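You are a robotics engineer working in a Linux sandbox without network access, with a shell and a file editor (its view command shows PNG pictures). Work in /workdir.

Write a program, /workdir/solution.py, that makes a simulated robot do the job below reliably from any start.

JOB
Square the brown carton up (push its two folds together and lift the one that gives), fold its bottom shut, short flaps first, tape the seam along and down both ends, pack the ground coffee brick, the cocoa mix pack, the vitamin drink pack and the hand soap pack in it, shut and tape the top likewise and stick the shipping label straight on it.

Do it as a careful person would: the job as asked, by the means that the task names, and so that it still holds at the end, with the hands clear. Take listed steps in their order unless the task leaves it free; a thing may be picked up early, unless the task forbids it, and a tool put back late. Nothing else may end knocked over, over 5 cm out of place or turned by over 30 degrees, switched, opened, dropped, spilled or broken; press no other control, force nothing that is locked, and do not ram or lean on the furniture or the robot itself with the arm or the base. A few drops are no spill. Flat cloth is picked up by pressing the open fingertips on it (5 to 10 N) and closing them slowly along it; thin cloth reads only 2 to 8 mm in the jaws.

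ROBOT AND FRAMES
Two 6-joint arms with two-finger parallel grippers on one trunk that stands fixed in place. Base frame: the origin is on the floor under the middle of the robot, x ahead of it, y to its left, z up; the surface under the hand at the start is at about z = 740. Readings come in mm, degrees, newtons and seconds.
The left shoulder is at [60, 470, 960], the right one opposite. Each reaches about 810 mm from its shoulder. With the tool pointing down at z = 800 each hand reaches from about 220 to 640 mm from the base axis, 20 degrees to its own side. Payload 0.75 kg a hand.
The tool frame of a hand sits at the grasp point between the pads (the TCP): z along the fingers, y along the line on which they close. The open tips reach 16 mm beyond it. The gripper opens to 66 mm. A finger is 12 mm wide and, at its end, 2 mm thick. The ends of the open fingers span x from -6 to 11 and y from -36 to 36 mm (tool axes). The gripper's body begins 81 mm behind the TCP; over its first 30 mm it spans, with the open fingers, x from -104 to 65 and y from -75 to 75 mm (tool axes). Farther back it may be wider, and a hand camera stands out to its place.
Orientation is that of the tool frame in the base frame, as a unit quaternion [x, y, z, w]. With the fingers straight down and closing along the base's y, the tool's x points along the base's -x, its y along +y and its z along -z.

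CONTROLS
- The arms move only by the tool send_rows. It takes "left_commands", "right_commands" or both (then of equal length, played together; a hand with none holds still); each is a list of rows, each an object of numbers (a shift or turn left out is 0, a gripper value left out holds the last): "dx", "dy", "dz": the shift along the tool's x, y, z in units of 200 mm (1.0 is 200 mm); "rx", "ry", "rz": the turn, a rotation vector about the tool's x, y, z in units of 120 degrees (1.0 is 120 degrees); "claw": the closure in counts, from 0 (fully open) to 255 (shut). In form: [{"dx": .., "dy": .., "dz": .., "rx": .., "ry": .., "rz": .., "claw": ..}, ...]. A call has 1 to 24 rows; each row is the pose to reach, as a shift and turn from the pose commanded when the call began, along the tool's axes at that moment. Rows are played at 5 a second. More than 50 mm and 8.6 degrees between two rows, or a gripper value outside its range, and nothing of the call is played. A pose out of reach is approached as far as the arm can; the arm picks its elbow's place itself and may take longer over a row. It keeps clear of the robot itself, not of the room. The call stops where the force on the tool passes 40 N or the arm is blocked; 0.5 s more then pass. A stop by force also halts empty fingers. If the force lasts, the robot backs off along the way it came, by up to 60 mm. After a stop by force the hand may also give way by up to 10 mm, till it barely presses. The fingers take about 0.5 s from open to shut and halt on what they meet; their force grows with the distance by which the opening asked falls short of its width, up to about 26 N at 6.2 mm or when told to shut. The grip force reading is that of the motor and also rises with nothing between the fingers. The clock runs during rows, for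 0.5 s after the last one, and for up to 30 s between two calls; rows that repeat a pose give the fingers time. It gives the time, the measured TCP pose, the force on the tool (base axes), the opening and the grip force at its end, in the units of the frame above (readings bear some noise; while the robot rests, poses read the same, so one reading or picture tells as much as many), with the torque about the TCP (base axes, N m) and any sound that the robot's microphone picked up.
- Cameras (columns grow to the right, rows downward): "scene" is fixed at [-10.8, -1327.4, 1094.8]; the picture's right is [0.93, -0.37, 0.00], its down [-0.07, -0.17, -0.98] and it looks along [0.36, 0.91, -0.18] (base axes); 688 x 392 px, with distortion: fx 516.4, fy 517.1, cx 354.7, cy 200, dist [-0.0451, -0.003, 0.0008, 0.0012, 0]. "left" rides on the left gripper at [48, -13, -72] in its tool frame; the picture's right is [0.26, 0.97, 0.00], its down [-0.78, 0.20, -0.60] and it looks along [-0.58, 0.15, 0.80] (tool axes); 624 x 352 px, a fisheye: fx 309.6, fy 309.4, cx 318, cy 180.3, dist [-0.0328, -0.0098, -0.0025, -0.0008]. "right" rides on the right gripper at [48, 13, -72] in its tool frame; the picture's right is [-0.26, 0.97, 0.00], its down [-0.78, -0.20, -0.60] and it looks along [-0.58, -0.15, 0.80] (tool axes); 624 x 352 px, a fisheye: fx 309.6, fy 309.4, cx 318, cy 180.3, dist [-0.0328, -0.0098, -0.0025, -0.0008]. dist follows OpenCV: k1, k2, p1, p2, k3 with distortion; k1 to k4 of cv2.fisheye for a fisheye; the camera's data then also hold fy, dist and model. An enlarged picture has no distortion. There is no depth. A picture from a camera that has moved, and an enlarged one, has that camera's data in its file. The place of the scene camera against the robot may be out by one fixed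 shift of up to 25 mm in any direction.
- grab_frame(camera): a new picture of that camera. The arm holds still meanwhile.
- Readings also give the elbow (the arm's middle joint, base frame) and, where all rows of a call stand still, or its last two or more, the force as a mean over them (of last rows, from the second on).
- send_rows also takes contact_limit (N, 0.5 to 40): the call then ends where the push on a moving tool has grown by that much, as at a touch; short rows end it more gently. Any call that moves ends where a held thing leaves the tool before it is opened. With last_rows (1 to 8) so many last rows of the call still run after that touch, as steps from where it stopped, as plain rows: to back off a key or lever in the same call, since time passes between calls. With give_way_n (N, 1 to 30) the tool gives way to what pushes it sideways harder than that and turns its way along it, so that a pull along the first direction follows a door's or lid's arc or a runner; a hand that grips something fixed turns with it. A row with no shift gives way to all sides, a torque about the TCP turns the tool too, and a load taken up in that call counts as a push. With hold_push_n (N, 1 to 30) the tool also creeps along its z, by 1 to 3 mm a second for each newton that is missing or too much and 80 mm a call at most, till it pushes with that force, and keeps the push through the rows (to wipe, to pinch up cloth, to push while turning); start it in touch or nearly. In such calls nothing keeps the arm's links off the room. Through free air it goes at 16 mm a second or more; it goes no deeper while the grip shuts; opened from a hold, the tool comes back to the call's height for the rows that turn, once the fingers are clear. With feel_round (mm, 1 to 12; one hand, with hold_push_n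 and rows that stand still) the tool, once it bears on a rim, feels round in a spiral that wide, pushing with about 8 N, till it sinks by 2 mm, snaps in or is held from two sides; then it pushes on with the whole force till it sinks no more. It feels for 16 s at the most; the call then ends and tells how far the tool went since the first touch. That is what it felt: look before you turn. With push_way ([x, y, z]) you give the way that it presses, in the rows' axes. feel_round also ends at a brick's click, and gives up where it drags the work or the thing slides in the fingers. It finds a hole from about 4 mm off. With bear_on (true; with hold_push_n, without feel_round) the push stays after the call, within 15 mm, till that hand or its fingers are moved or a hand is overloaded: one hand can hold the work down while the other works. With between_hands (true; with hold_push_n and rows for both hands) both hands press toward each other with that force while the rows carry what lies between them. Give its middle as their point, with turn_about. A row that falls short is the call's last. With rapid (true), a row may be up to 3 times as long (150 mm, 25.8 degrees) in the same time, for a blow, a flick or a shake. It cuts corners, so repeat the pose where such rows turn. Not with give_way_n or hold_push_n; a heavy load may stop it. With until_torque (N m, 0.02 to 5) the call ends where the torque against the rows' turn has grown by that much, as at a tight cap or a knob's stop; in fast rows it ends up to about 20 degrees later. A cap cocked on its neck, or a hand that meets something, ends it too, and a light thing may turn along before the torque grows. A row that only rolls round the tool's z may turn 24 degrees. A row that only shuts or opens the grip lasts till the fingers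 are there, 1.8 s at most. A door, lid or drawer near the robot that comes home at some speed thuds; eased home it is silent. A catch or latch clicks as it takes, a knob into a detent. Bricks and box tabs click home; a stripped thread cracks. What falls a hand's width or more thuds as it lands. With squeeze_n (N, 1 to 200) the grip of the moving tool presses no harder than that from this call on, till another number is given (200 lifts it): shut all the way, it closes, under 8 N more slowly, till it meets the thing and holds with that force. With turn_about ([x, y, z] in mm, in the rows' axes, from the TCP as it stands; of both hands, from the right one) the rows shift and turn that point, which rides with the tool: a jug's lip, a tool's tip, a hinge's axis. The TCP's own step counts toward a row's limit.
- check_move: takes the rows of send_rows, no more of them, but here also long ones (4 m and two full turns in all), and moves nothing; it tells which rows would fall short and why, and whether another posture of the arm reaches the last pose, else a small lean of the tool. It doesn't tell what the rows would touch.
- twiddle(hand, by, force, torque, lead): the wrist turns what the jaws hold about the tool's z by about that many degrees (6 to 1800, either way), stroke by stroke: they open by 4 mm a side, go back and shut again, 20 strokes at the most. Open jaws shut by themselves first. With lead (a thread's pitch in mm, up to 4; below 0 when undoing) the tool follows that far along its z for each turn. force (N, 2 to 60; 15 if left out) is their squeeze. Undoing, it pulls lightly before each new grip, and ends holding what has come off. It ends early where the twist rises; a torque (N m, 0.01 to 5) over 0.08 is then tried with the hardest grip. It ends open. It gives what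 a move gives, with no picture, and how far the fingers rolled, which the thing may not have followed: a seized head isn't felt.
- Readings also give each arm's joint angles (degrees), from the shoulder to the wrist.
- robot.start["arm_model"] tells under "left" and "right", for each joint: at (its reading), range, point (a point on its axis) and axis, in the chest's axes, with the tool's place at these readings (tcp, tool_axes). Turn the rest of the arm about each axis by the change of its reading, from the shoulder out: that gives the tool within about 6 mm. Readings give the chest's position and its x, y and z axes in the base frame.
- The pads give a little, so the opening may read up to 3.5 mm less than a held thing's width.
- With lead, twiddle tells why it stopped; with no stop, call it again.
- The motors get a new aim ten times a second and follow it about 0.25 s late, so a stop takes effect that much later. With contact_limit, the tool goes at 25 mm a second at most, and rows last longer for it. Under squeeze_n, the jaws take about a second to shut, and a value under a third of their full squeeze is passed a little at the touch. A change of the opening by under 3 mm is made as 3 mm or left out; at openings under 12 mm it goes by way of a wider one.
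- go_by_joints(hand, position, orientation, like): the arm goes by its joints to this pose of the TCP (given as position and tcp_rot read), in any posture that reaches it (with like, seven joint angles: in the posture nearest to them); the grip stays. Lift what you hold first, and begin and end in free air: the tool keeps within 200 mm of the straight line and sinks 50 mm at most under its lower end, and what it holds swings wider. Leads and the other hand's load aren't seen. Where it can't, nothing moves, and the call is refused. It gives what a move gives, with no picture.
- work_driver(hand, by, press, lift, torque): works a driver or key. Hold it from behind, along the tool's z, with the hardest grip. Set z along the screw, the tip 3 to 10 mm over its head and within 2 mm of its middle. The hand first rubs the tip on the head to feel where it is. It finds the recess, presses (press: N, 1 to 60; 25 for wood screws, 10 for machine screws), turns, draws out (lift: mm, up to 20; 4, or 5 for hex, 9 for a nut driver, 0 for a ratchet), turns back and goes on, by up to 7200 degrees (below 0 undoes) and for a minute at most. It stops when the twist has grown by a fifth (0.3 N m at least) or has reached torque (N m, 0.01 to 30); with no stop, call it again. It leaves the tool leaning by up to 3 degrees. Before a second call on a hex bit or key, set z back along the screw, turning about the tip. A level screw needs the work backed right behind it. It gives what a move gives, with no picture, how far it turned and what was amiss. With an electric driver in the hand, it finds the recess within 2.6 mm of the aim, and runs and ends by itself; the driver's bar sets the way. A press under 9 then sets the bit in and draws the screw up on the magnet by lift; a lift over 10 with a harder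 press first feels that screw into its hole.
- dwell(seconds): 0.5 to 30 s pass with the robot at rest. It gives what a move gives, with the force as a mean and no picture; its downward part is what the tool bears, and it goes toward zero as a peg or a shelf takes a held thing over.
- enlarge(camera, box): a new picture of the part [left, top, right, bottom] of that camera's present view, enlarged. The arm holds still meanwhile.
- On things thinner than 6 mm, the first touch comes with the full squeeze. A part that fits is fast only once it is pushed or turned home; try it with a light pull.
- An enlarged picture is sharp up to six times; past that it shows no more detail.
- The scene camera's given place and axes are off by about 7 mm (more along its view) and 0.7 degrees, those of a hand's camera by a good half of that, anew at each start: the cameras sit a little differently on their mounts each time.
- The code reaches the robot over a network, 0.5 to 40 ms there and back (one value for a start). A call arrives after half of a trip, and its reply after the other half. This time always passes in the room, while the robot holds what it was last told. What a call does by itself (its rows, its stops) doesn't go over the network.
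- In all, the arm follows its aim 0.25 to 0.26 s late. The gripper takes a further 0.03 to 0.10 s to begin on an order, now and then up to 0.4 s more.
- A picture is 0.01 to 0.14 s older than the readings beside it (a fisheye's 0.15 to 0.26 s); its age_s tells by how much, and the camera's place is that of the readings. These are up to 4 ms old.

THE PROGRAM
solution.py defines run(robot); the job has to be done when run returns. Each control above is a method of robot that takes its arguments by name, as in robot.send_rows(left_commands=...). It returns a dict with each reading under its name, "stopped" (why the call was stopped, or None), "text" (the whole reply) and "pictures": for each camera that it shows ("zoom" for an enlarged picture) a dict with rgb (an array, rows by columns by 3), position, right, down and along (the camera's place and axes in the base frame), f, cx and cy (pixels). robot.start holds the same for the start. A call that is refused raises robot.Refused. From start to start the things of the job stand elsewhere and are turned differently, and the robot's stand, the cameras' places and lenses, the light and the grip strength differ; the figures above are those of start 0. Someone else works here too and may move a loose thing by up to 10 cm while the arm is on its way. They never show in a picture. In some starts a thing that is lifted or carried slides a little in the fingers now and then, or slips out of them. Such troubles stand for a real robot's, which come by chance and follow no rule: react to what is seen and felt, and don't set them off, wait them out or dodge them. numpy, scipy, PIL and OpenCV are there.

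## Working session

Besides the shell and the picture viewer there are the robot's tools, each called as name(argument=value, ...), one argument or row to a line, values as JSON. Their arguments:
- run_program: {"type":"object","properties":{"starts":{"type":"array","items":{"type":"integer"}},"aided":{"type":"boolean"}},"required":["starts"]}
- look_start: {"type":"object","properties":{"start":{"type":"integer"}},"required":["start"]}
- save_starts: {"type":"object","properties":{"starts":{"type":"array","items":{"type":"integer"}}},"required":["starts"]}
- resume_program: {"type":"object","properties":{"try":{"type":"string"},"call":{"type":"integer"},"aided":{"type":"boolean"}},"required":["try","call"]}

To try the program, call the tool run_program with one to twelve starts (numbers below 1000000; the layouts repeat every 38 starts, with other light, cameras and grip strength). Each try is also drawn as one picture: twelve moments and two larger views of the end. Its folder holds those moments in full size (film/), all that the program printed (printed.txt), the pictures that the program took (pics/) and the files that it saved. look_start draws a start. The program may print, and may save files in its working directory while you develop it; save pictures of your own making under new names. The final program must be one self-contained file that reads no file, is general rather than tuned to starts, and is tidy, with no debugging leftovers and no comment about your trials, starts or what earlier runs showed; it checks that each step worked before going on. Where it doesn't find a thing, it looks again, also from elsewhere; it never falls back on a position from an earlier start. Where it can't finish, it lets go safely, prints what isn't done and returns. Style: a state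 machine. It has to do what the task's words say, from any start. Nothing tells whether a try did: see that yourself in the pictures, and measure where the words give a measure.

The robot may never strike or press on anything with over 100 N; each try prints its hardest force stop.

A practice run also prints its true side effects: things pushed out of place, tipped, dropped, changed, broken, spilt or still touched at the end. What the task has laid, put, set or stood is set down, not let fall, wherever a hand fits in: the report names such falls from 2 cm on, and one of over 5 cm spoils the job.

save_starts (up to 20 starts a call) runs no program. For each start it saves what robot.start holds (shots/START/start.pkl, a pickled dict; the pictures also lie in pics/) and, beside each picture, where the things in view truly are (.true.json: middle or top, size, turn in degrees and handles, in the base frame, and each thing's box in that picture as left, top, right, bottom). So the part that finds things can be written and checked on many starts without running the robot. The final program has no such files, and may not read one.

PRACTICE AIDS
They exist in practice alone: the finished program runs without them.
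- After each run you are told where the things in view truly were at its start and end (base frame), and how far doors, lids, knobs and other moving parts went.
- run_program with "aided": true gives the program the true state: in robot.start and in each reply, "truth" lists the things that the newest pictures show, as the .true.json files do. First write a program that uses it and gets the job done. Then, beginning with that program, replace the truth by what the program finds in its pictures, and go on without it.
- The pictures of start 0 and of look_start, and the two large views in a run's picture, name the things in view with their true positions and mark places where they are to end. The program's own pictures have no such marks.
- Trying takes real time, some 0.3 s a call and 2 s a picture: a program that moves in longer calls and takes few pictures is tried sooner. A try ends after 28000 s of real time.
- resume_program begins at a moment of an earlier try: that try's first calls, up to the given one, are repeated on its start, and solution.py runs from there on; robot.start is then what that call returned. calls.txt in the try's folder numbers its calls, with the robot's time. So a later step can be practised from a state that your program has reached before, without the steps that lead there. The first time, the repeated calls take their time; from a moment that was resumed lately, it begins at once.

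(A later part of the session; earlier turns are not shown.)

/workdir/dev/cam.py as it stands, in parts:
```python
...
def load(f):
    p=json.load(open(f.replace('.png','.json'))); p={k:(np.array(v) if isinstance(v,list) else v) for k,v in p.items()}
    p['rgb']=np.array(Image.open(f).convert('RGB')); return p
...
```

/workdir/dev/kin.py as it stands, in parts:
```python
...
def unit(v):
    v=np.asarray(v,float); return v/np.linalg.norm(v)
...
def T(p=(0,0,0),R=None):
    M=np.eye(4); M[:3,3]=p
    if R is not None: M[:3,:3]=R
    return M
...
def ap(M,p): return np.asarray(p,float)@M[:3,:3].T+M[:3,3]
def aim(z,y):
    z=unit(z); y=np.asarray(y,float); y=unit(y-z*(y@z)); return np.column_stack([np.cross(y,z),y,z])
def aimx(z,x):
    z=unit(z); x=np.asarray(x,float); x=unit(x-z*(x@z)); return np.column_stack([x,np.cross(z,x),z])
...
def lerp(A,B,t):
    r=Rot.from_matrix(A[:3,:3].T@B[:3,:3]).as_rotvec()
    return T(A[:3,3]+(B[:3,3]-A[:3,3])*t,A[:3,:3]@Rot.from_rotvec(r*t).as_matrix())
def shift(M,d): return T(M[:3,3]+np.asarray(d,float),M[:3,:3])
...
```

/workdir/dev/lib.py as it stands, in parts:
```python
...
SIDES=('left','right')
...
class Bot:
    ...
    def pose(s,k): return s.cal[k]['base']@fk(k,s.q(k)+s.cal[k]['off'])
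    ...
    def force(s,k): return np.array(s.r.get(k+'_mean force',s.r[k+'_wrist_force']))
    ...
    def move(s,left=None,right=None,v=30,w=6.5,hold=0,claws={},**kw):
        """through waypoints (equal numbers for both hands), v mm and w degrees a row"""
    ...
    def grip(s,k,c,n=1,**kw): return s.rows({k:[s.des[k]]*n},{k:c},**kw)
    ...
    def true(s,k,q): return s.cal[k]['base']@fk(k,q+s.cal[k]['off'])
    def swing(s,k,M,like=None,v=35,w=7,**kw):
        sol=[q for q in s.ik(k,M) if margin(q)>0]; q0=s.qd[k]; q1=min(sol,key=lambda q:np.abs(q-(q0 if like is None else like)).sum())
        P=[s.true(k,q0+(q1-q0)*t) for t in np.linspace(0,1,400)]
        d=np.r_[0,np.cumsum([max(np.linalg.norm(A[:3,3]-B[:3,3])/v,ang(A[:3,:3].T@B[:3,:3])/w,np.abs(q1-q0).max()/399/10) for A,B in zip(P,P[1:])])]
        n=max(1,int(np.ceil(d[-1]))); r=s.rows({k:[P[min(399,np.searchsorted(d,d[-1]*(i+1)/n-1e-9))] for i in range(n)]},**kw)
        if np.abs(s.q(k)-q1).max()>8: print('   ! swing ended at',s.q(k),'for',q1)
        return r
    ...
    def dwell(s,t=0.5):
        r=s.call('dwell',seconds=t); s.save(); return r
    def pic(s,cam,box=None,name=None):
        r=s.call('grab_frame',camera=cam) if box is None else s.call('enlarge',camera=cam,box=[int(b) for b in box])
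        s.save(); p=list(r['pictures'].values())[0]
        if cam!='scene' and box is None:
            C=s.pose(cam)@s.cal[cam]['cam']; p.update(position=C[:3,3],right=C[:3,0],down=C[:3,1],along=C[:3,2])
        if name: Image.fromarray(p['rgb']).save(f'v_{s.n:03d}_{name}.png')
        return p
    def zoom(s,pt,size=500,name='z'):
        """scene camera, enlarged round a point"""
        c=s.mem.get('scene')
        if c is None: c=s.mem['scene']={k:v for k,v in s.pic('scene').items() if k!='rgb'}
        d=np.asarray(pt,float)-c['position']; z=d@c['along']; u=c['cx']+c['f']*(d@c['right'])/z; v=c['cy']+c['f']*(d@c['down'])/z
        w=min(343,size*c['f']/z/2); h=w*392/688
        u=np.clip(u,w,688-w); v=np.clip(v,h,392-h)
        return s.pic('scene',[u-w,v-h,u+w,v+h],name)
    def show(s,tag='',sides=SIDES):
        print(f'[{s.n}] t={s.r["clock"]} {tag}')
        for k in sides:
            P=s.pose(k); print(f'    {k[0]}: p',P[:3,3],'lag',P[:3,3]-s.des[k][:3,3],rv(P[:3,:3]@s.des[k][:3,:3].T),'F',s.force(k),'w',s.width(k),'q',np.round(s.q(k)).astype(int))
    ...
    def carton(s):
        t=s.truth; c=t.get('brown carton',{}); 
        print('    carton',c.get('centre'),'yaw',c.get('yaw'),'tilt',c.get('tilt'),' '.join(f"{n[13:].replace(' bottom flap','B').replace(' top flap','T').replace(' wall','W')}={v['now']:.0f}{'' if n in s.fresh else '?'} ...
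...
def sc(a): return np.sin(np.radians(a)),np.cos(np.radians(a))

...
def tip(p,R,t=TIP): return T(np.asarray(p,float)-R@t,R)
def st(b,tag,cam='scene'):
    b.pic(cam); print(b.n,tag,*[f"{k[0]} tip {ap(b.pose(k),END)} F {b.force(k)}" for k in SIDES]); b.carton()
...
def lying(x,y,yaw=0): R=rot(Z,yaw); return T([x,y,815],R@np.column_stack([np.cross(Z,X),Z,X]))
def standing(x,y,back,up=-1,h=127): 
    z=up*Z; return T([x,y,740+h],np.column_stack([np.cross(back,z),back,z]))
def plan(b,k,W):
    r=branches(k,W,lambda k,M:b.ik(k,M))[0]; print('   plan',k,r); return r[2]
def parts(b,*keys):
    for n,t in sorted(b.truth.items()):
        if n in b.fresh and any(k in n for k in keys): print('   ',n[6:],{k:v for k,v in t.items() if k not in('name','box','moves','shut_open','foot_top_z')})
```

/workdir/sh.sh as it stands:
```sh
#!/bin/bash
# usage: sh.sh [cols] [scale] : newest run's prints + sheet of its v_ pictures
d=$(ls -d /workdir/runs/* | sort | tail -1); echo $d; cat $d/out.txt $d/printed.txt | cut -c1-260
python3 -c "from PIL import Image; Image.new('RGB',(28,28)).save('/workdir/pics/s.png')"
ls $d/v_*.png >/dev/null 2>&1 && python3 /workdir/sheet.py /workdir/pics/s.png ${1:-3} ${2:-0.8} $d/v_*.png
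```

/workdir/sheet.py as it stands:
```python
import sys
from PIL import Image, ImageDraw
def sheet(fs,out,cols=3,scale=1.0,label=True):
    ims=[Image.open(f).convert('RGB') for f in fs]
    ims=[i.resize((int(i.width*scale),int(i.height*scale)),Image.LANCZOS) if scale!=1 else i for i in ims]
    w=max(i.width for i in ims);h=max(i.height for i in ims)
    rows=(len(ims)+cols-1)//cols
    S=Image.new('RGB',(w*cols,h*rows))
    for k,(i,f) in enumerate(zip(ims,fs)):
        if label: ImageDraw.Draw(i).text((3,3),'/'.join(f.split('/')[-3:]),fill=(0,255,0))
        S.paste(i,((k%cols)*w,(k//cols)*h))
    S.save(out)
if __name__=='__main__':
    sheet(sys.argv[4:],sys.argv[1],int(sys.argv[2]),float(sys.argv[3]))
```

resume_program(
  try="023_start18",
  call=47,
  aided=true,
)

```text
start 18: the program ran to its end; ended at 72 s after 21 calls; force stops 0; side effects: none; picture: runs/025_start18/film.png
truly, at the start (base frame, mm): brown carton middle [420.0, -135.0, 742.0], turned -90.0 degrees; ground coffee brick middle [335.0, 60.0, 760.0], turned 0.0 degrees; brown carton inside top [375.0, -135.0, 818.0], turned -90.0 degrees; cocoa mix pack middle [321.0, 220.0, 758.0], turned 137.0 degrees; vitamin drink pack middle [428.0, 107.0, 755.0], turned -84.0 degrees; hand soap pack middle [451.0, 198.0, 755.0], turned 174.0 degrees; shipping label middle [545.0, 100.0, 815.0], turned -90.0 degrees; brown carton front bottom flap middle [331.0, -135.0, 742.0], turned to 0.0 degrees (shut 90.0, open 0.0); brown carton left bottom flap middle [335.0, -100.0, 748.0], turned to 0.0 degrees (shut 90.0, open 0.0); label feeder middle [571.0, 100.0, 777.0], turned -90.0 degrees; brown carton left wall middle [420.0, -100.0, 748.0], turned to 2.0 degrees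 (shut 90.0, open 0.0); brown carton back bottom flap middle [331.0, -285.0, 751.0], turned to 0.0 degrees (shut 90.0, open 0.0); brown carton back wall middle [420.0, -285.0, 751.0], turned to 178.0 degrees (shut 90.0, open 0.0); brown carton right bottom flap middle [335.0, -320.0, 744.0], turned to -0.0 degrees (shut 90.0, open 0.0); brown carton left top flap middle [505.0, -100.0, 748.0], turned to 0.0 degrees (shut 90.0, open 0.0); brown carton front top flap middle [509.0, -135.0, 742.0], turned to 0.0 degrees (shut 90.0, open 0.0)
truly, at the end (base frame, mm): brown carton middle [430.0, -74.0, 866.0], turned 179.0 degrees; ground coffee brick middle [335.0, 60.0, 760.0], turned 0.0 degrees; brown carton inside top [430.0, -151.0, 911.0], turned 179.0 degrees; cocoa mix pack middle [321.0, 220.0, 758.0], turned 137.0 degrees; hand soap pack middle [451.0, 198.0, 755.0], turned 174.0 degrees; shipping label middle [545.0, 100.0, 815.0], turned -90.0 degrees; brown carton back bottom flap middle [391.0, -223.0, 955.0], turned to -0.2 degrees (shut 90.0, open 0.0); brown carton front bottom flap middle [430.0, -75.0, 955.0], turned to 0.6 degrees (shut 90.0, open 0.0); brown carton right bottom flap middle [299.0, -147.0, 951.0], turned to -0.0 degrees (shut 90.0, open 0.0); brown carton left bottom flap middle [522.0, -150.0, 951.0], turned to 0.0 degrees (shut 90.0, open 0.0); brown carton back wall middle [391.0, -223.0, 866.0], turned to 105.0 degrees (shut 90.0, open 0.0); brown carton right wall middle [299.0, -147.0, 866.0], turned to 75.0 degrees (shut 90.0, open 0.0); brown carton left wall middle [522.0, -150.0, 866.0], turned to 75.0 degrees (shut 90.0, open 0.0); brown carton front top flap middle [430.0, -75.0, 778.0], turned to 1.4 degrees (shut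 90.0, open 0.0); brown carton back top flap middle [391.0, -223.0, 778.0], turned to 0.1 degrees (shut 90.0, open 0.0); label feeder middle [571.0, 100.0, 777.0], turned -90.0 degrees
truly, parts that move: brown carton front bottom flap turns from 90 (shut) to 0 (open) degrees: 0 at the start, 0 to 0.6 on the way, 0.6 at the end; brown carton left bottom flap turns from 90 (shut) to 0 (open) degrees: 0 at the start, 0 to 0 on the way, 0 at the end; brown carton left wall turns from 90 (shut) to 0 (open) degrees: 2 at the start, 2 to 87.5 on the way, 75 at the end; brown carton back bottom flap turns from 90 (shut) to 0 (open) degrees: 0 at the start, -4.3 to 0.1 on the way, -0.2 at the end; brown carton back wall turns from 90 (shut) to 0 (open) degrees: 178 at the start, 92.5 to 178 on the way, 105 at the end; brown carton right bottom flap turns from 90 (shut) to 0 (open) degrees: -0 at the start, -0 to -0 on the way, -0 at the end; brown carton left top flap turns from 90 (shut) to 0 (open) degrees: 0 at the start, -0.2 to 0 on the way, -0.2 at the end; brown carton front top flap turns from 90 (shut) to 0 (open) degrees: 0 at the start, 0 to 1.6 on the way, 1.4 at the end
```

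```bash
cd /workdir; ./sh.sh 3 0.7
```

```text
/workdir/runs/025_start18
[47] t=47.6 
    l: p [ 424.8 -101.8  903.3] lag [ -2.2  76.9 -40.2] [-4.7  0.1 -0.5] F [ 1.2 -1.7 -2.2] w 0.0 q [ 52  67  12  21  77 143]
    r: p [ 421.7 -324.5  924.1] lag [-0.3 -1.7 -3.8] [-0.5  0.8 -0.1] F [ 2.4  0.3 -1. ] w 0.0 q [ 29  20  92 -16  84 124]
{'name': 'brown carton back bottom flap', 'centre': [334.0, -248.0, 895.0], 'handles': [[305.0, -285.0, 895.0]], 'moves': 'turns', 'axis': [0.03, -1.0, 0.0], 'pivot': [372.0, -247.0, 895.0], 'now': 0.1, 'shut_open': [90.0, 0.0]}
   ! unreachable left [ 427.  -158.7  960.1]
   plan right (28, 5, array([ 81,   6, 150, -88,  71,  64]), array([34, 15, 87,  4, 82, 34]))
52 at l tip [424.5  21.2 981. ] F [ 3.8 -3.4 -0.2] r tip [ 334.8 -247.   882.8] F [-2.  -2.5  1. ]
    carton [422.0, -239.0, 742.0] yaw -88.0 tilt 0 backB=0 backT=0 backW=95 frontB=0 frontT=0 leftB=-0 leftT=-0 leftW=85 rightB=-0 rightT=-0 rightW=85
[55] t=60.0 grip
    r: p [ 323.1 -243.2  898.3] lag [ 6.   6.5 10.3] [ 0.4 -2.3  0.6] F [-4.  -2.7 11.2] w 8.1 q [  67   12  146 -103   68   68]
57 lifted l tip [424.2  21.5 981.4] F [ 3.  -2.7  1.1] r tip [ 335.3 -249.1  951.4] F [-0.6  0.3 -3.7]
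    carton [365.0, -240.0, 781.0] yaw -89.0 tilt 19 backB=-1 backT=0 backW=96 frontB=1 frontT=0? leftB=-0 leftT=-0 leftW=84 rightB=-0 rightT=-0 rightW=84
60 turned l tip [423.9  21.8 981.7] F [ 1.7 -2.9  0.5] r tip [ 402.7 -222.3  999.7] F [-4.9 -3.5 -3.5]
    carton [430.0, -78.0, 906.0] yaw -180.0 tilt 86 backB=-3 backT=0 backW=105 frontB=1 frontT=1 leftB=0 leftT=-0 leftW=75 rightB=-0 rightT=0 rightW=75
    carton {'centre': [430.0, -78.0, 906.0], 'size': [220.0, 101.0, 4.0], 'yaw': -180.0, 'tilt': 86}
    carton back bottom flap {'centre': [395.0, -222.0, 1006.0], 'handles': [[361.0, -222.0, 1037.0]], 'axis': [-1.0, -0.01, 0.03], 'pivot': [394.0, -223.0, 967.0], 'now': -3.0}
    carton back top flap {'centre': [389.0, -232.0, 828.0], 'handles': [[388.0, -234.0, 799.0]], 'axis': [1.0, 0.01, -0.03], 'pivot': [391.0, -230.0, 866.0], 'now': 0.1}
    carton back wall {'centre': [392.0, -226.0, 917.0], 'axis': [0.03, 0.07, 1.0], 'pivot': [282.0, -225.0, 920.0], 'now': 104.9}
    carton front bottom flap {'centre': [433.0, -72.0, 994.0], 'handles': [[469.0, -70.0, 1023.0]], 'axis': [1.0, 0.01, -0.03], 'pivot': [431.0, -74.0, 956.0], 'now': 0.6}
    carton front top flap {'centre': [427.0, -85.0, 817.0], 'handles': [[426.0, -87.0, 788.0]], 'axis': [-1.0, -0.01, 0.03], 'pivot': [428.0, -81.0, 855.0], 'now': 1.4}
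    carton inside {'top': [432.0, -151.0, 955.0], 'size': [208.0, 138.0], 'yaw': -180.0}
    carton left bottom flap {'centre': [525.0, -146.0, 992.0], 'handles': [[520.0, -167.0, 1024.0]], 'axis': [-0.25, -0.97, 0.07], 'pivot': [524.0, -149.0, 954.0], 'now': 0.0}
    carton left top flap {'centre': [520.0, -158.0, 823.0], 'handles': [[519.0, -160.0, 793.0]], 'axis': [0.25, 0.97, -0.07], 'pivot': [521.0, -155.0, 861.0], 'now': -0.2}
    carton left wall {'centre': [523.0, -152.0, 908.0], 'axis': [0.03, 0.07, 1.0], 'pivot': [502.0, -224.0, 913.0], 'now': 75.1}
    carton right bottom flap {'centre': [302.0, -146.0, 1000.0], 'handles': [[309.0, -121.0, 1028.0]], 'axis': [0.25, 0.97, -0.07], 'pivot': [301.0, -149.0, 962.0], 'now': -0.0}
    carton right top flap {'centre': [297.0, -158.0, 830.0], 'handles': [[296.0, -160.0, 801.0]], 'axis': [-0.25, -0.97, 0.07], 'pivot': [298.0, -155.0, 868.0], 'now': 0.3}
    carton right wall {'centre': [299.0, -152.0, 915.0], 'axis': [0.03, 0.07, 1.0], 'pivot': [320.0, -80.0, 910.0], 'now': 75.1}
63 down l tip [423.8  21.8 982.7] F [ 2.2 -2.   0.1] r tip [ 401.5 -222.9  953.7] F [1.7 0.5 2.2]
    carton [431.0, -74.0, 870.0] yaw 180.0 tilt 90 backB=-0 backT=0 backW=105 frontB=1 frontT=1 leftB=0 leftT=-0 leftW=75 rightB=-0 rightT=0 rightW=75
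[64] t=69.5 down
    r: p [ 401.7 -223.   969.7] lag [ 1.7  0.  -4.3] [ 0.1  0.5 -0.3] F [1.7 0.5 2.2] w 2.2 q [33 16 86  4 82 34]
67 free l tip [423.5  22.  983.6] F [ 3.2 -2.7 -0.3] r tip [ 401.9 -221.3 1030.4] F [-1.5  0.1 -2.4]
    carton [430.0, -74.0, 866.0] yaw 179.0 tilt 90 backB=-0 backT=0 backW=105 frontB=1 frontT=1 leftB=0 leftT=-0? leftW=75 rightB=-0 rightT=0 rightW=75
    carton {'centre': [430.0, -74.0, 866.0], 'size': [220.0, 101.0, 4.0], 'yaw': 179.0, 'tilt': 90}
    carton back bottom flap {'centre': [391.0, -223.0, 955.0], 'handles': [[355.0, -223.0, 985.0]], 'axis': [-1.0, 0.01, 0.0], 'pivot': [391.0, -223.0, 917.0], 'now': -0.2}
    carton back top flap {'centre': [391.0, -223.0, 778.0], 'handles': [[391.0, -223.0, 748.0]], 'axis': [1.0, -0.01, 0.0], 'pivot': [391.0, -223.0, 816.0], 'now': 0.1}
    carton back wall {'centre': [391.0, -223.0, 866.0], 'axis': [0.0, 0.0, 1.0], 'pivot': [281.0, -220.0, 866.0], 'now': 105.0}
    carton front bottom flap {'centre': [430.0, -75.0, 955.0], 'handles': [[466.0, -75.0, 985.0]], 'axis': [1.0, -0.01, 0.0], 'pivot': [430.0, -74.0, 917.0], 'now': 0.6}
    carton front top flap {'centre': [430.0, -75.0, 778.0], 'handles': [[430.0, -76.0, 748.0]], 'axis': [-1.0, 0.01, 0.0], 'pivot': [430.0, -74.0, 816.0], 'now': 1.4}
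    carton inside {'top': [430.0, -151.0, 911.0], 'size': [208.0, 138.0], 'yaw': 179.0}
    carton left bottom flap {'centre': [522.0, -150.0, 951.0], 'handles': [[516.0, -173.0, 981.0]], 'axis': [-0.27, -0.96, 0.0], 'pivot': [522.0, -150.0, 913.0], 'now': 0.0}
    carton left wall {'centre': [522.0, -150.0, 866.0], 'axis': [0.0, 0.0, 1.0], 'pivot': [501.0, -222.0, 866.0], 'now': 75.0}
    carton right bottom flap {'centre': [299.0, -147.0, 951.0], 'handles': [[305.0, -124.0, 981.0]], 'axis': [0.27, 0.96, 0.0], 'pivot': [299.0, -147.0, 913.0], 'now': -0.0}
    carton right top flap {'centre': [299.0, -147.0, 782.0], 'handles': [[299.0, -147.0, 752.0]], 'axis': [-0.27, -0.96, 0.0], 'pivot': [299.0, -147.0, 820.0], 'now': 0.3}
    carton right wall {'centre': [299.0, -147.0, 866.0], 'axis': [0.0, 0.0, 1.0], 'pivot': [320.0, -75.0, 866.0], 'now': 75.0}
```

View /workdir/pics/s.png

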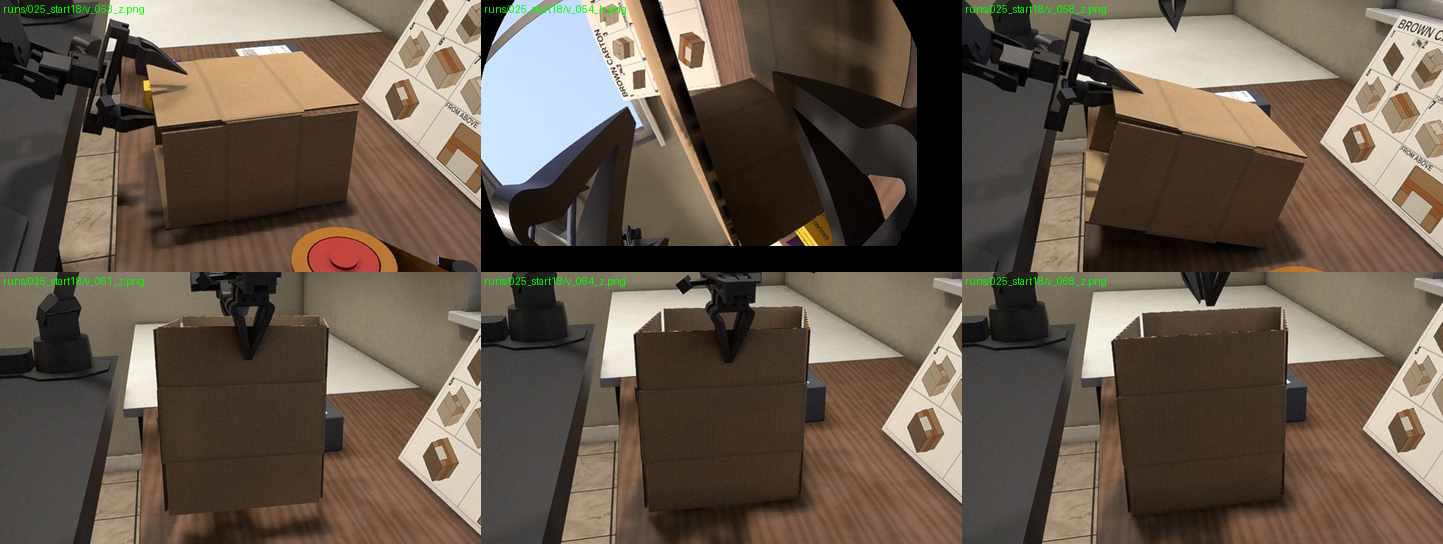

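```bash
cd /workdir
cat > dev/exp.py <<'E'
from lib import *
def run(robot):
    b=Bot(robot,cal=18,resume=('025_start18',57)); b.verb=160; k='right'
    b.dwell(5); b.pic('scene'); b.carton()
    C0=lying(422,-246,2); C1=standing(400,-150,-Y,h=129); Cm=standing(400,-150,-Y,h=175)
    H=T([0,73,-105],aim(Z,-Y))
    A=b.des[k]; A=shift(A,[0,0,60]); b.move(right=A); b.pic('scene'); b.carton()
    b.dwell(3); b.pic('scene'); b.carton()
    for t in np.linspace(0,1,7)[1:]:
        b.move(right=lerp(A,Cm@H,t)); b.pic('scene'); b.carton()
    b.dwell(3); b.pic('scene'); b.carton()
E
```

```text
(no output)
```

resume_program(
  try="025_start18",
  call=57,
  aided=true,
)

```text
start 18: the program ran to its end; ended at 83 s after 20 calls; force stops 0; side effects: wj carton back bottom is still touched; picture: runs/026_start18/film.png
truly, at the start (base frame, mm): brown carton middle [420.0, -135.0, 742.0], turned -90.0 degrees; ground coffee brick middle [335.0, 60.0, 760.0], turned 0.0 degrees; brown carton inside top [375.0, -135.0, 818.0], turned -90.0 degrees; cocoa mix pack middle [321.0, 220.0, 758.0], turned 137.0 degrees; vitamin drink pack middle [428.0, 107.0, 755.0], turned -84.0 degrees; hand soap pack middle [451.0, 198.0, 755.0], turned 174.0 degrees; shipping label middle [545.0, 100.0, 815.0], turned -90.0 degrees; brown carton front bottom flap middle [331.0, -135.0, 742.0], turned to 0.0 degrees (shut 90.0, open 0.0); brown carton left bottom flap middle [335.0, -100.0, 748.0], turned to 0.0 degrees (shut 90.0, open 0.0); label feeder middle [571.0, 100.0, 777.0], turned -90.0 degrees; brown carton left wall middle [420.0, -100.0, 748.0], turned to 2.0 degrees (shut 90.0, open 0.0); brown carton back bottom flap middle [331.0, -285.0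, 751.0], turned to 0.0 degrees (shut 90.0, open 0.0); brown carton back wall middle [420.0, -285.0, 751.0], turned to 178.0 degrees (shut 90.0, open 0.0); brown carton right bottom flap middle [335.0, -320.0, 744.0], turned to -0.0 degrees (shut 90.0, open 0.0); brown carton left top flap middle [505.0, -100.0, 748.0], turned to 0.0 degrees (shut 90.0, open 0.0); brown carton front top flap middle [509.0, -135.0, 742.0], turned to 0.0 degrees (shut 90.0, open 0.0)
truly, at the end (base frame, mm): brown carton middle [426.0, -76.0, 909.0], turned 180.0 degrees; ground coffee brick middle [335.0, 60.0, 760.0], turned 0.0 degrees; brown carton inside top [428.0, -150.0, 958.0], turned 180.0 degrees; cocoa mix pack middle [321.0, 220.0, 758.0], turned 137.0 degrees; shipping label middle [545.0, 100.0, 815.0], turned -90.0 degrees; brown carton back bottom flap middle [395.0, -222.0, 1007.0], turned to -2.5 degrees (shut 90.0, open 0.0); brown carton back wall middle [392.0, -225.0, 918.0], turned to 103.1 degrees (shut 90.0, open 0.0); brown carton front bottom flap middle [429.0, -71.0, 997.0], turned to 0.5 degrees (shut 90.0, open 0.0); brown carton right bottom flap middle [300.0, -145.0, 1002.0], turned to -0.0 degrees (shut 90.0, open 0.0); brown carton left bottom flap middle [524.0, -147.0, 995.0], turned to 0.0 degrees (shut 90.0, open 0.0); brown carton right wall middle [297.0, -149.0, 917.0], turned to 76.9 degrees (shut 90.0, open 0.0); brown carton left wall middle [521.0, -151.0, 910.0], turned to 76.9 degrees (shut 90.0, open 0.0); brown carton back top flap middle [389.0, -230.0, 830.0], turned to 0.1 degrees (shut 90.0, open 0.0); brown carton front top flap middle [423.0, -81.0, 820.0], turned to 1.4 degrees (shut 90.0, open 0.0); brown carton right top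 flap middle [295.0, -154.0, 832.0], turned to -0.0 degrees (shut 90.0, open 0.0); brown carton left top flap middle [518.0, -156.0, 825.0], turned to 0.0 degrees (shut 90.0, open 0.0)
truly, parts that move: brown carton front bottom flap turns from 90 (shut) to 0 (open) degrees: 0 at the start, 0 to 0.6 on the way, 0.5 at the end; brown carton left bottom flap turns from 90 (shut) to 0 (open) degrees: 0 at the start, 0 to 0 on the way, 0 at the end; brown carton left wall turns from 90 (shut) to 0 (open) degrees: 2 at the start, 2 to 87.5 on the way, 76.9 at the end; brown carton back bottom flap turns from 90 (shut) to 0 (open) degrees: 0 at the start, -6.9 to 0.1 on the way, -2.5 at the end; brown carton back wall turns from 90 (shut) to 0 (open) degrees: 178 at the start, 92.5 to 178 on the way, 103.1 at the end; brown carton right bottom flap turns from 90 (shut) to 0 (open) degrees: -0 at the start, -0 to -0 on the way, -0 at the end; brown carton left top flap turns from 90 (shut) to 0 (open) degrees: 0 at the start, 0 to 0 on the way, 0 at the end; brown carton front top flap turns from 90 (shut) to 0 (open) degrees: 0 at the start, 0 to 4.9 on the way, 1.4 at the end
```

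```bash
cd /workdir; ./sh.sh 3 0.7
```

```text
/workdir/runs/026_start18
    carton [364.0, -239.0, 782.0] yaw -89.0 tilt 19 backB=-1 backT=0 backW=96 frontB=1 frontT=1 leftB=0 leftT=0 leftW=84 rightB=-0 rightT=-0 rightW=84
    carton [361.0, -242.0, 842.0] yaw -89.0 tilt 20 backB=-0 backT=0 backW=96 frontB=1 frontT=1 leftB=0 leftT=0 leftW=84 rightB=-0 rightT=-0 rightW=84
    carton [360.0, -241.0, 843.0] yaw -89.0 tilt 20 backB=-0 backT=0 backW=96 frontB=0 frontT=1 leftB=0 leftT=0 leftW=84 rightB=-0 rightT=-0 rightW=84
    carton [348.0, -216.0, 837.0] yaw -103.0 tilt 31 backB=-0 backT=0 backW=96 frontB=0 frontT=1 leftB=0 leftT=0 leftW=84 rightB=-0 rightT=-0 rightW=84
    carton [347.0, -188.0, 842.0] yaw -118.0 tilt 42 backB=-1 backT=0 backW=97 frontB=0 frontT=2 leftB=0 leftT=0 leftW=83 rightB=-0 rightT=-0 rightW=83
    carton [376.0, -156.0, 851.0] yaw -134.0 tilt 48 backB=-7 backT=0 backW=104 frontB=0 frontT=5 leftB=0 leftT=0 leftW=76 rightB=-0 rightT=-0 rightW=76
    carton [388.0, -117.0, 873.0] yaw -150.0 tilt 65 backB=-2 backT=0 backW=107 frontB=0 frontT=2 leftB=0 leftT=0 leftW=73 rightB=-0 rightT=-0 rightW=73
    carton [388.0, -117.0, 873.0] yaw -150.0 tilt 65 backB=-2 backT=0 backW=103 frontB=0? frontT=1 leftB=0 leftT=0 leftW=77 rightB=-0 rightT=-0 rightW=77
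    carton [388.0, -117.0, 873.0] yaw -150.0 tilt 65 backB=-2 backT=0 backW=103 frontB=0 frontT=1 leftB=0 leftT=0 leftW=77 rightB=-0 rightT=-0 rightW=77
    carton [388.0, -117.0, 873.0] yaw -150.0 tilt 65 backB=-2 backT=0 backW=103 frontB=0 frontT=1 leftB=0 leftT=0 leftW=77 rightB=-0 rightT=-0 rightW=77
```

```bash
cd /workdir
cat > dev/exp.py <<'E'
from lib import *
def frame(b):
    t=b.truth; f=np.array(t['brown carton front top flap']['pivot']); g=np.array(t['brown carton back top flap']['pivot']); return (f+g)/2
def run(robot):
    b=Bot(robot,cal=18,resume=('025_start18',57)); b.verb=160; k='right'
    C1=standing(400,-150,-Y,h=129); Cm=standing(400,-150,-Y,h=215)
    H=T([0,73,-105],aim(Z,-Y))
    A=b.des[k].copy(); A[2,3]=1055
    b.move(left=shift(b.des['left'],[0,150,0]))
    b.move(right=[A,Cm@H,shift(C1@H,[0,0,15])]); b.move(right=C1@H,v=6); b.grip(k,100); b.move(right=shift(C1@H,[0,0,70])); st(b,'free'); parts(b,'left bottom','right bottom','front bottom','back bottom')
    t=b.truth['brown carton right bottom flap']; h=np.array(t['pivot']); n=np.cross(t['axis'],Z); n=unit(n*np.sign(n[0]))
    R=aimx(-Z+0.2*Y,-Y)
    def P(s,z): return tip(h+n*s+Z*z+[0,12,0],R,END)
    W=[P(-25,110),P(-25,66),P(-3,66),P(20,58),P(30,30),P(30,0),P(28,-28)]
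    q=plan(b,k,W); b.swing(k,W[0],like=q,claws={k:255})
    for i,w in enumerate(W[1:]):
        b.move(right=w,v=8); st(b,f'p{i}')
        if i in(2,5): b.zoom(h+[100,0,0],600)
    b.move(right=P(28,110),v=15); st(b,'off'); b.zoom(h+[100,0,0],600)
E
```

```text
(no output)
```

resume_program(
  try="025_start18",
  call=57,
  aided=true,
)

```text
start 18: the program ran to its end; ended at 89 s after 25 calls; force stops 0; side effects: none; picture: runs/027_start18/film.png
truly, at the start (base frame, mm): brown carton middle [420.0, -135.0, 742.0], turned -90.0 degrees; ground coffee brick middle [335.0, 60.0, 760.0], turned 0.0 degrees; brown carton inside top [375.0, -135.0, 818.0], turned -90.0 degrees; cocoa mix pack middle [321.0, 220.0, 758.0], turned 137.0 degrees; vitamin drink pack middle [428.0, 107.0, 755.0], turned -84.0 degrees; hand soap pack middle [451.0, 198.0, 755.0], turned 174.0 degrees; shipping label middle [545.0, 100.0, 815.0], turned -90.0 degrees; brown carton front bottom flap middle [331.0, -135.0, 742.0], turned to 0.0 degrees (shut 90.0, open 0.0); brown carton left bottom flap middle [335.0, -100.0, 748.0], turned to 0.0 degrees (shut 90.0, open 0.0); label feeder middle [571.0, 100.0, 777.0], turned -90.0 degrees; brown carton left wall middle [420.0, -100.0, 748.0], turned to 2.0 degrees (shut 90.0, open 0.0); brown carton back bottom flap middle [331.0, -285.0, 751.0], turned to 0.0 degrees (shut 90.0, open 0.0); brown carton back wall middle [420.0, -285.0, 751.0], turned to 178.0 degrees (shut 90.0, open 0.0); brown carton right bottom flap middle [335.0, -320.0, 744.0], turned to -0.0 degrees (shut 90.0, open 0.0); brown carton left top flap middle [505.0, -100.0, 748.0], turned to 0.0 degrees (shut 90.0, open 0.0);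 brown carton front top flap middle [509.0, -135.0, 742.0], turned to 0.0 degrees (shut 90.0, open 0.0)
truly, at the end (base frame, mm): brown carton middle [463.0, -73.0, 866.0], turned -179.0 degrees; ground coffee brick middle [335.0, 60.0, 760.0], turned 0.0 degrees; brown carton inside top [464.0, -150.0, 911.0], turned -179.0 degrees; cocoa mix pack middle [321.0, 220.0, 758.0], turned 137.0 degrees; shipping label middle [545.0, 100.0, 815.0], turned -90.0 degrees; brown carton right bottom flap middle [344.0, -150.0, 951.0], turned to 0.6 degrees (shut 90.0, open 0.0); brown carton right wall middle [344.0, -151.0, 866.0], turned to 83.6 degrees (shut 90.0, open 0.0); brown carton back bottom flap middle [448.0, -226.0, 955.0], turned to -0.5 degrees (shut 90.0, open 0.0); brown carton front bottom flap middle [463.0, -73.0, 955.0], turned to 0.5 degrees (shut 90.0, open 0.0); brown carton back wall middle [448.0, -226.0, 866.0], turned to 96.4 degrees (shut 90.0, open 0.0); brown carton right top flap middle [344.0, -150.0, 782.0], turned to -0.0 degrees (shut 90.0, open 0.0); brown carton left bottom flap middle [567.0, -149.0, 951.0], turned to 0.0 degrees (shut 90.0, open 0.0); label feeder middle [571.0, 100.0, 777.0], turned -90.0 degrees; brown carton left wall middle [567.0, -149.0, 866.0], turned to 83.6 degrees (shut 90.0, open 0.0); brown carton front top flap middle [463.0, -74.0, 778.0], turned to 1.7 degrees (shut 90.0, open 0.0); brown carton back top flap middle [448.0, -226.0, 778.0], turned to -0.8 degrees (shut 90.0, open 0.0)
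truly, parts that move: brown carton front bottom flap turns from 90 (shut) to 0 (open) degrees: 0 at the start, 0 to 0.6 on the way, 0.5 at the end; brown carton left bottom flap turns from 90 (shut) to 0 (open) degrees: 0 at the start, 0 to 0 on the way, 0 at the end; brown carton left wall turns from 90 (shut) to 0 (open) degrees: 2 at the start, 2 to 85.4 on the way, 83.6 at the end; brown carton back bottom flap turns from 90 (shut) to 0 (open) degrees: 0 at the start, -1.8 to 0 on the way, -0.5 at the end; brown carton back wall turns from 90 (shut) to 0 (open) degrees: 178 at the start, 94.6 to 178 on the way, 96.4 at the end; brown carton right bottom flap turns from 90 (shut) to 0 (open) degrees: -0 at the start, -0 to 15 on the way, 0.6 at the end; brown carton left top flap turns from 90 (shut) to 0 (open) degrees: 0 at the start, 0 to 0 on the way, 0 at the end; brown carton front top flap turns from 90 (shut) to 0 (open) degrees: 0 at the start, 0 to 5.1 on the way, 1.7 at the end
```

```bash
cd /workdir; ./sh.sh 3 0.7
```

```text
/workdir/runs/027_start18
   ! unreachable left [ 427.   -28.7 1043.5]
64 free l tip [416.1 173.3 979.4] F [ 3.2 -1.2  0.5] r tip [ 401.7 -222.  1021.9] F [-0.2 -0.3 -2.3]
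    carton [407.0, -68.0, 866.0] yaw 179.0 tilt 90 backB=-0 backT=0 backW=96 frontB=0 frontT=1 leftB=0 leftT=0 leftW=84 rightB=-0 rightT=-0 rightW=84
    carton back bottom flap {'centre': [388.0, -221.0, 955.0], 'handles': [[352.0, -221.0, 985.0]], 'axis': [-1.0, 0.02, 0.0], 'pivot': [388.0, -221.0, 917.0], 'now': -0.5}
    carton front bottom flap {'centre': [407.0, -69.0, 955.0], 'handles': [[443.0, -70.0, 985.0]], 'axis': [1.0, -0.02, 0.0], 'pivot': [407.0, -68.0, 917.0], 'now': 0.5}
    carton left bottom flap {'centre': [509.0, -147.0, 951.0], 'handles': [[506.0, -171.0, 981.0]], 'axis': [-0.13, -0.99, 0.0], 'pivot': [509.0, -147.0, 913.0], 'now': 0.0}
    carton right bottom flap {'centre': [286.0, -142.0, 951.0], 'handles': [[289.0, -118.0, 981.0]], 'axis': [0.13, 0.99, 0.0], 'pivot': [286.0, -142.0, 913.0], 'now': -0.0}
   plan right (46, 3, array([ 53,   1,  93,  10,  80, -37]), array([ 47,  14, 104,  13,  58, -48]))
67 p0 l tip [416.6 174.  980.1] F [ 2.1 -1.  -1. ] r tip [ 259.9 -125.3  975.2] F [0.8 0.6 2. ]
    carton [407.0, -68.0, 866.0] yaw 179.0 tilt 90 backB=-0 backT=0 backW=96 frontB=0 frontT=1 leftB=0 leftT=0 leftW=84 rightB=-0 rightT=-0 rightW=84
69 p1 l tip [416.6 174.  980.1] F [ 2.3 -0.8  0.2] r tip [ 283.6 -129.5  976.5] F [-2.2 -1.9 -0.4]
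    carton [412.0, -69.0, 866.0] yaw 179.0 tilt 90 backB=-0 backT=0 backW=98 frontB=0 frontT=1 leftB=0 leftT=0 leftW=82 rightB=2 rightT=-0 rightW=82
71 p2 l tip [416.6 174.  980.9] F [ 2.  -1.2 -0.1] r tip [ 305.4 -128.8  972.9] F [-4.6 -3.1  3.5]
    carton [414.0, -68.0, 866.0] yaw 179.0 tilt 90 backB=-0 backT=0 backW=95 frontB=0 frontT=1 leftB=0 leftT=0 leftW=85 rightB=15 rightT=-0 rightW=85
74 p3 l tip [416.2 174.2 980.3] F [ 1.9 -1.1 -0.4] r tip [ 316.2 -133.8  938.8] F [0.1 1.4 2.6]
    carton [459.0, -74.0, 866.0] yaw 180.0 tilt 90 backB=-0 backT=0 backW=96 frontB=0 frontT=1 leftB=0 leftT=0? leftW=84 rightB=3 rightT=-0 rightW=84
76 p4 l tip [415.8 174.3 980.3] F [ 1.5 -1.3 -0.4] r tip [ 317.2 -133.4  909.1] F [0.2 0.7 1.5]
    carton [463.0, -74.0, 866.0] yaw -179.0 tilt 90 backB=-0 backT=0 backW=96 frontB=0 frontT=1 leftB=0 leftT=0? leftW=84 rightB=2 rightT=-0 rightW=84
78 p5 l tip [415.8 174.3 981.1] F [ 1.8 -0.8 -0.3] r tip [ 318.6 -124.8  903.1] F [-0.7  0.2 29.9]
    carton [463.0, -69.0, 866.0] yaw -179.0 tilt 90 backB=-0 backT=-4 backW=96 frontB=0 frontT=5 leftB=0 leftT=0? leftW=84 rightB=2 rightT=-0 rightW=84
81 off l tip [415.8 174.3 981.1] F [ 1.5 -1.1 -0.3] r tip [ 315.9 -133.6 1019.1] F [-1.  -0.9 -2.5]
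    carton [463.0, -73.0, 866.0] yaw -179.0 tilt 90 backB=-0 backT=-1 backW=96 frontB=0 frontT=2 leftB=0 leftT=0? leftW=84 rightB=1 rightT=-0 rightW=84
```

View /workdir/pics/s.png

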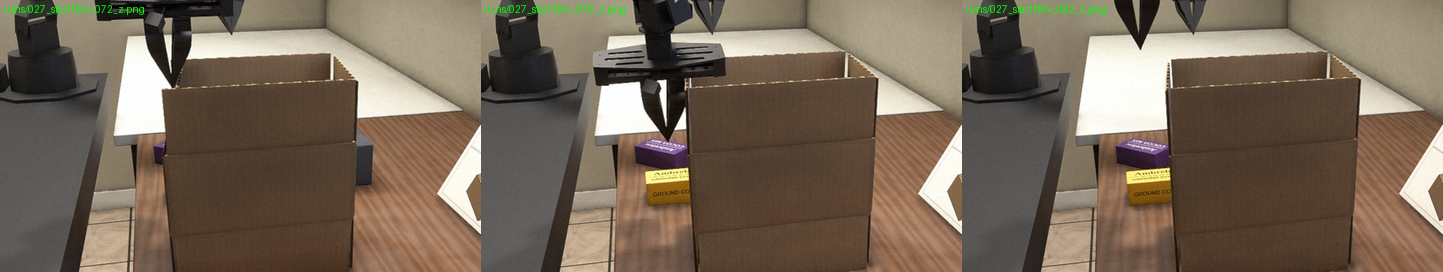

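```bash
cd /workdir
cat > an/layouts.py <<'E'
import json,glob,numpy as np,cv2
S=0.36
ims=[]
for n in range(20):
    th={}
    for f in glob.glob(f'shots/{n}/pics/*.true.json'):
        for t in json.load(open(f))['things']: th[t['name']]=t
    im=np.full((230,400,3),255,np.uint8)
    px=lambda p:(int((450-p[1])*S),int((760-p[0])*S))
    def box(c,yaw,a0,a1,b0,b1,col,f=1):
        y=np.radians(yaw); u=np.array([np.cos(y),np.sin(y)]); v=np.array([-u[1],u[0]])
        P=np.array([px(np.array(c[:2])+a*u+b*v) for a,b in((a0,b0),(a1,b0),(a1,b1),(a0,b1))])
        cv2.fillPoly(im,[P],col) if f<0 else cv2.polylines(im,[P],True,col,1)
    for x in range(200,800,100): cv2.line(im,px((x,450)),px((x,-660)),(225,)*3)
    for y in range(-600,500,100): cv2.line(im,px((130,y)),px((760,y)),(225 if y else 150,)*3)
    for k,t in th.items():
        if k=='brown carton': box(t['centre'],t['yaw'],-110,260,-127,127,(60,120,180))
        col={'ground':(0,200,230),'cocoa':(160,0,120),'vitamin':(0,120,255),'hand':(0,170,0),'label':(60,60,60),'red':(0,0,255)}.get(k.split()[0])
        if col: s=t['size']; box(t['centre'],t['yaw'],-s[0]/2,s[0]/2,-s[1]/2,s[1]/2,col,-1 if 'gun' not in k else 1)
        if 'gun' in k: cv2.circle(im,px(t['handles'][0]),3,col,-1)
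    cv2.putText(im,str(n),(3,18),0,0.6,(0,0,0),2); cv2.rectangle(im,(0,0),(399,229),(0,0,0)); ims.append(im)
cv2.imwrite('pics/s.png',np.vstack([np.hstack(ims[i:i+4]) for i in range(0,20,4)]))
E
python3 an/layouts.py
```

```text
(no output)
```

View /workdir/pics/s.png

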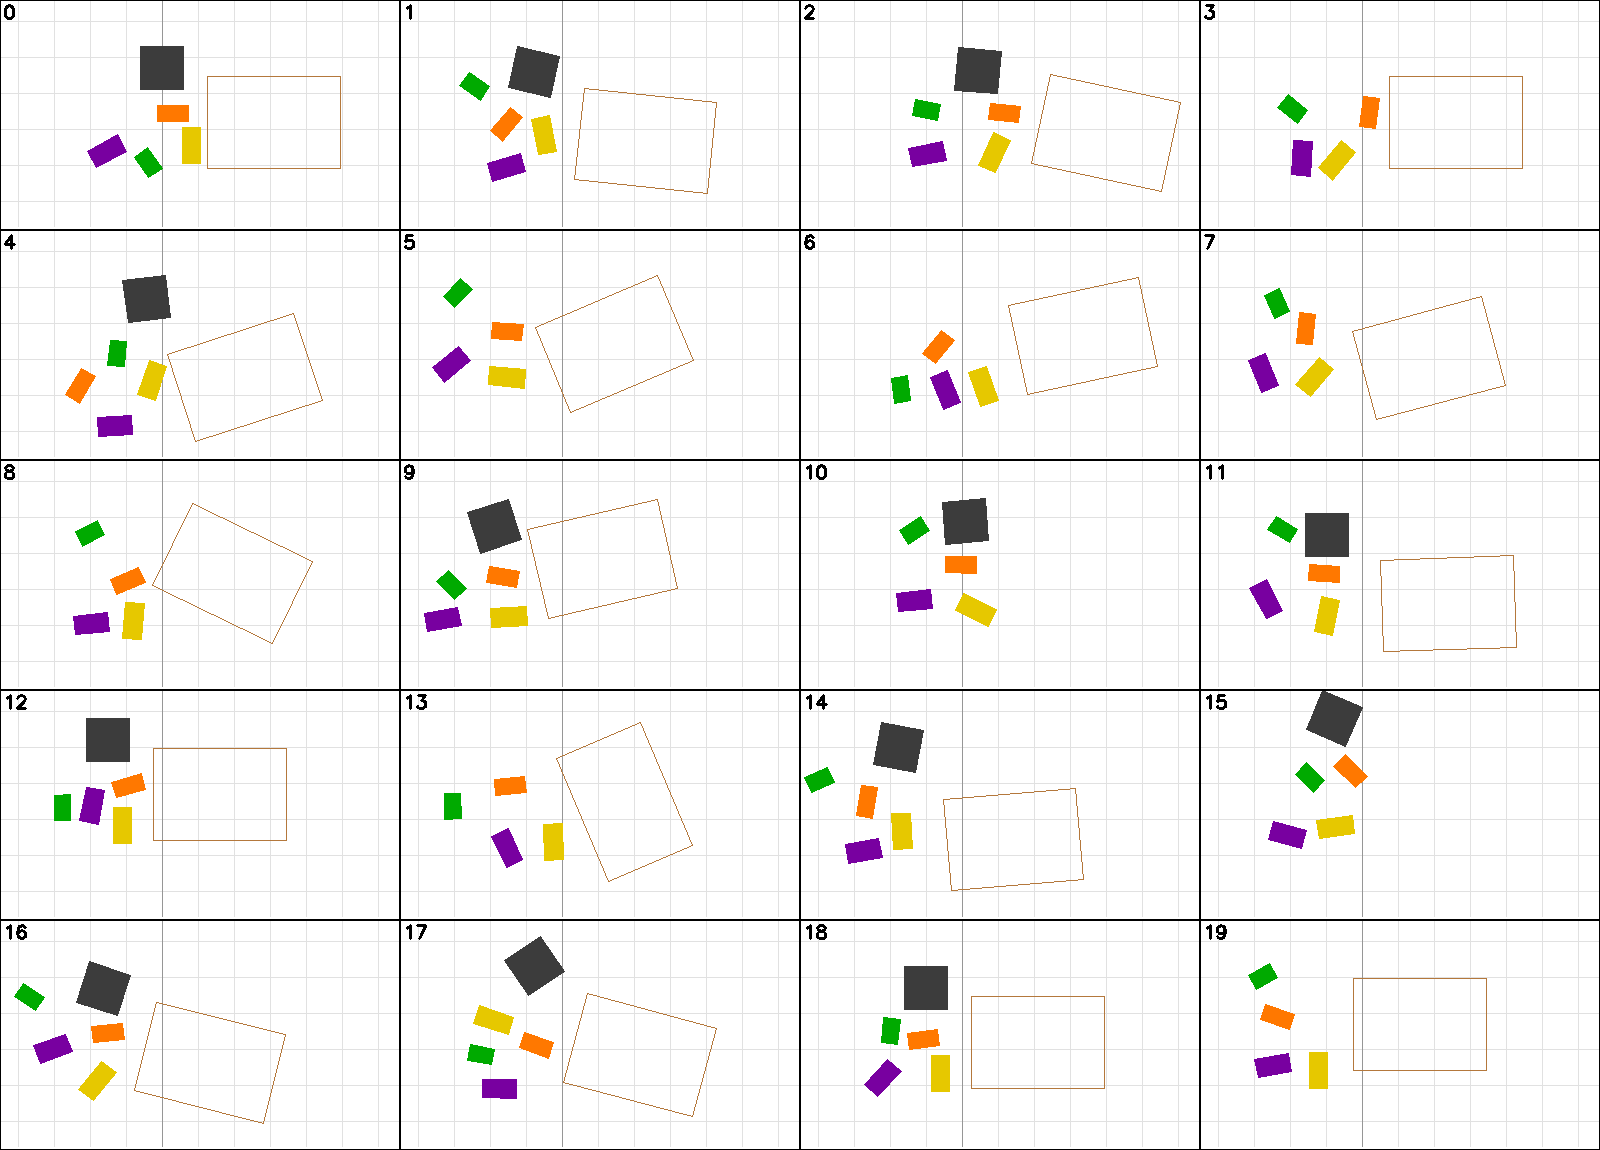

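```bash
cd /workdir; cat runs/027_start18/calls.txt | sed -n 56,66p; cat >> dev/lib.py <<'E'
def hinge(b,name):
    t=b.truth['brown carton '+name+' flap']; return np.array(t['pivot']),unit(t['axis'])
def flapgrip(h,out,phi,r,x):
    """tool on a flap opened outward by phi, TCP r from the hinge"""
    s,c=sc(phi); d=s*out+c*Z; return T(h+r*d,aimx(-d,x))
def fs(b,tag=''):
    b.pic('scene'); t=b.truth; c=t['brown carton']
    print(b.n,tag,*[f"{k[0]}{np.round(ap(b.pose(k),END)).astype(int)} F{np.round(b.force(k)).astype(int)}" for k in SIDES],'|',c['centre'],c['yaw'],c['tilt'],' '.join(f"{n[13]}{n.split()[3][0].upper()}={v['now']:.0f}{'' if n in b.fresh else '?'}" for n,v in sorted(t.items()) if 'now' in v and 'back wall' not in n and 'right wall' not in n))
E
cat > dev/exp.py <<'E'
from lib import *
def run(robot):
    b=Bot(robot,cal=18,resume=('027_start18',61)); b.verb=160; k='right'
    fs(b); b.show()
    h,a=hinge(b,'front bottom'); out=np.cross(Z,a); out*=np.sign(out[1])
    A=flapgrip(h,out,0,60,X); A[:3,:3]=flapgrip(h,out,35,60,X)[:3,:3]
    W=[A@T([0,0,-60]),A,flapgrip(h,out,25,57,X),flapgrip(h,out,45,55,X)]
    q=plan(b,'left',W); b.des['left']=b.pose('left'); b.swing('left',W[0],like=q,claws={'left':0})
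    b.move(left=W[1],v=15); fs(b,'enter'); b.zoom(h,600)
    b.move(left=W[2],v=6,claws={'left':[40,80,120,160,200,255]}); b.move(left=W[3],v=6,claws={'left':255}); fs(b,'held'); b.zoom(h,600)
    b.grip(k,100); b.move(right=shift(b.des[k],[0,0,70])); fs(b,'released')
    for name,sg in (('right bottom',1),('left bottom',-1)):
        h,a=hinge(b,name); n=np.cross(a,Z); n=unit(n*np.sign(n[0])*sg)
        R=aimx(-Z,-Y)
        def P(s,z): return tip(h+n*s+Z*z+[0,8,0],R,END)
        W=[P(-25,115),P(-25,60),P(15,56),P(38,38),P(45,0),P(38,-22),P(30,-30)]
        b.move(right=W[:2],claws={k:255})
        for i,w in enumerate(W[2:]):
            b.move(right=w,v=8); fs(b,f'p{i}')
        b.zoom(h,600)
        b.move(right=P(30,115),v=15); fs(b,'off')
    b.zoom(h,600)
E
```

```text
56 61.6 s send_rows
57 61.6 s grab_frame
58 63.8 s send_rows
59 69.2 s send_rows
60 70.0 s send_rows
61 71.1 s send_rows
62 72.1 s send_rows
63 73.2 s send_rows
64 73.2 s grab_frame
65 76.6 s send_rows
66 78.5 s send_rows
```

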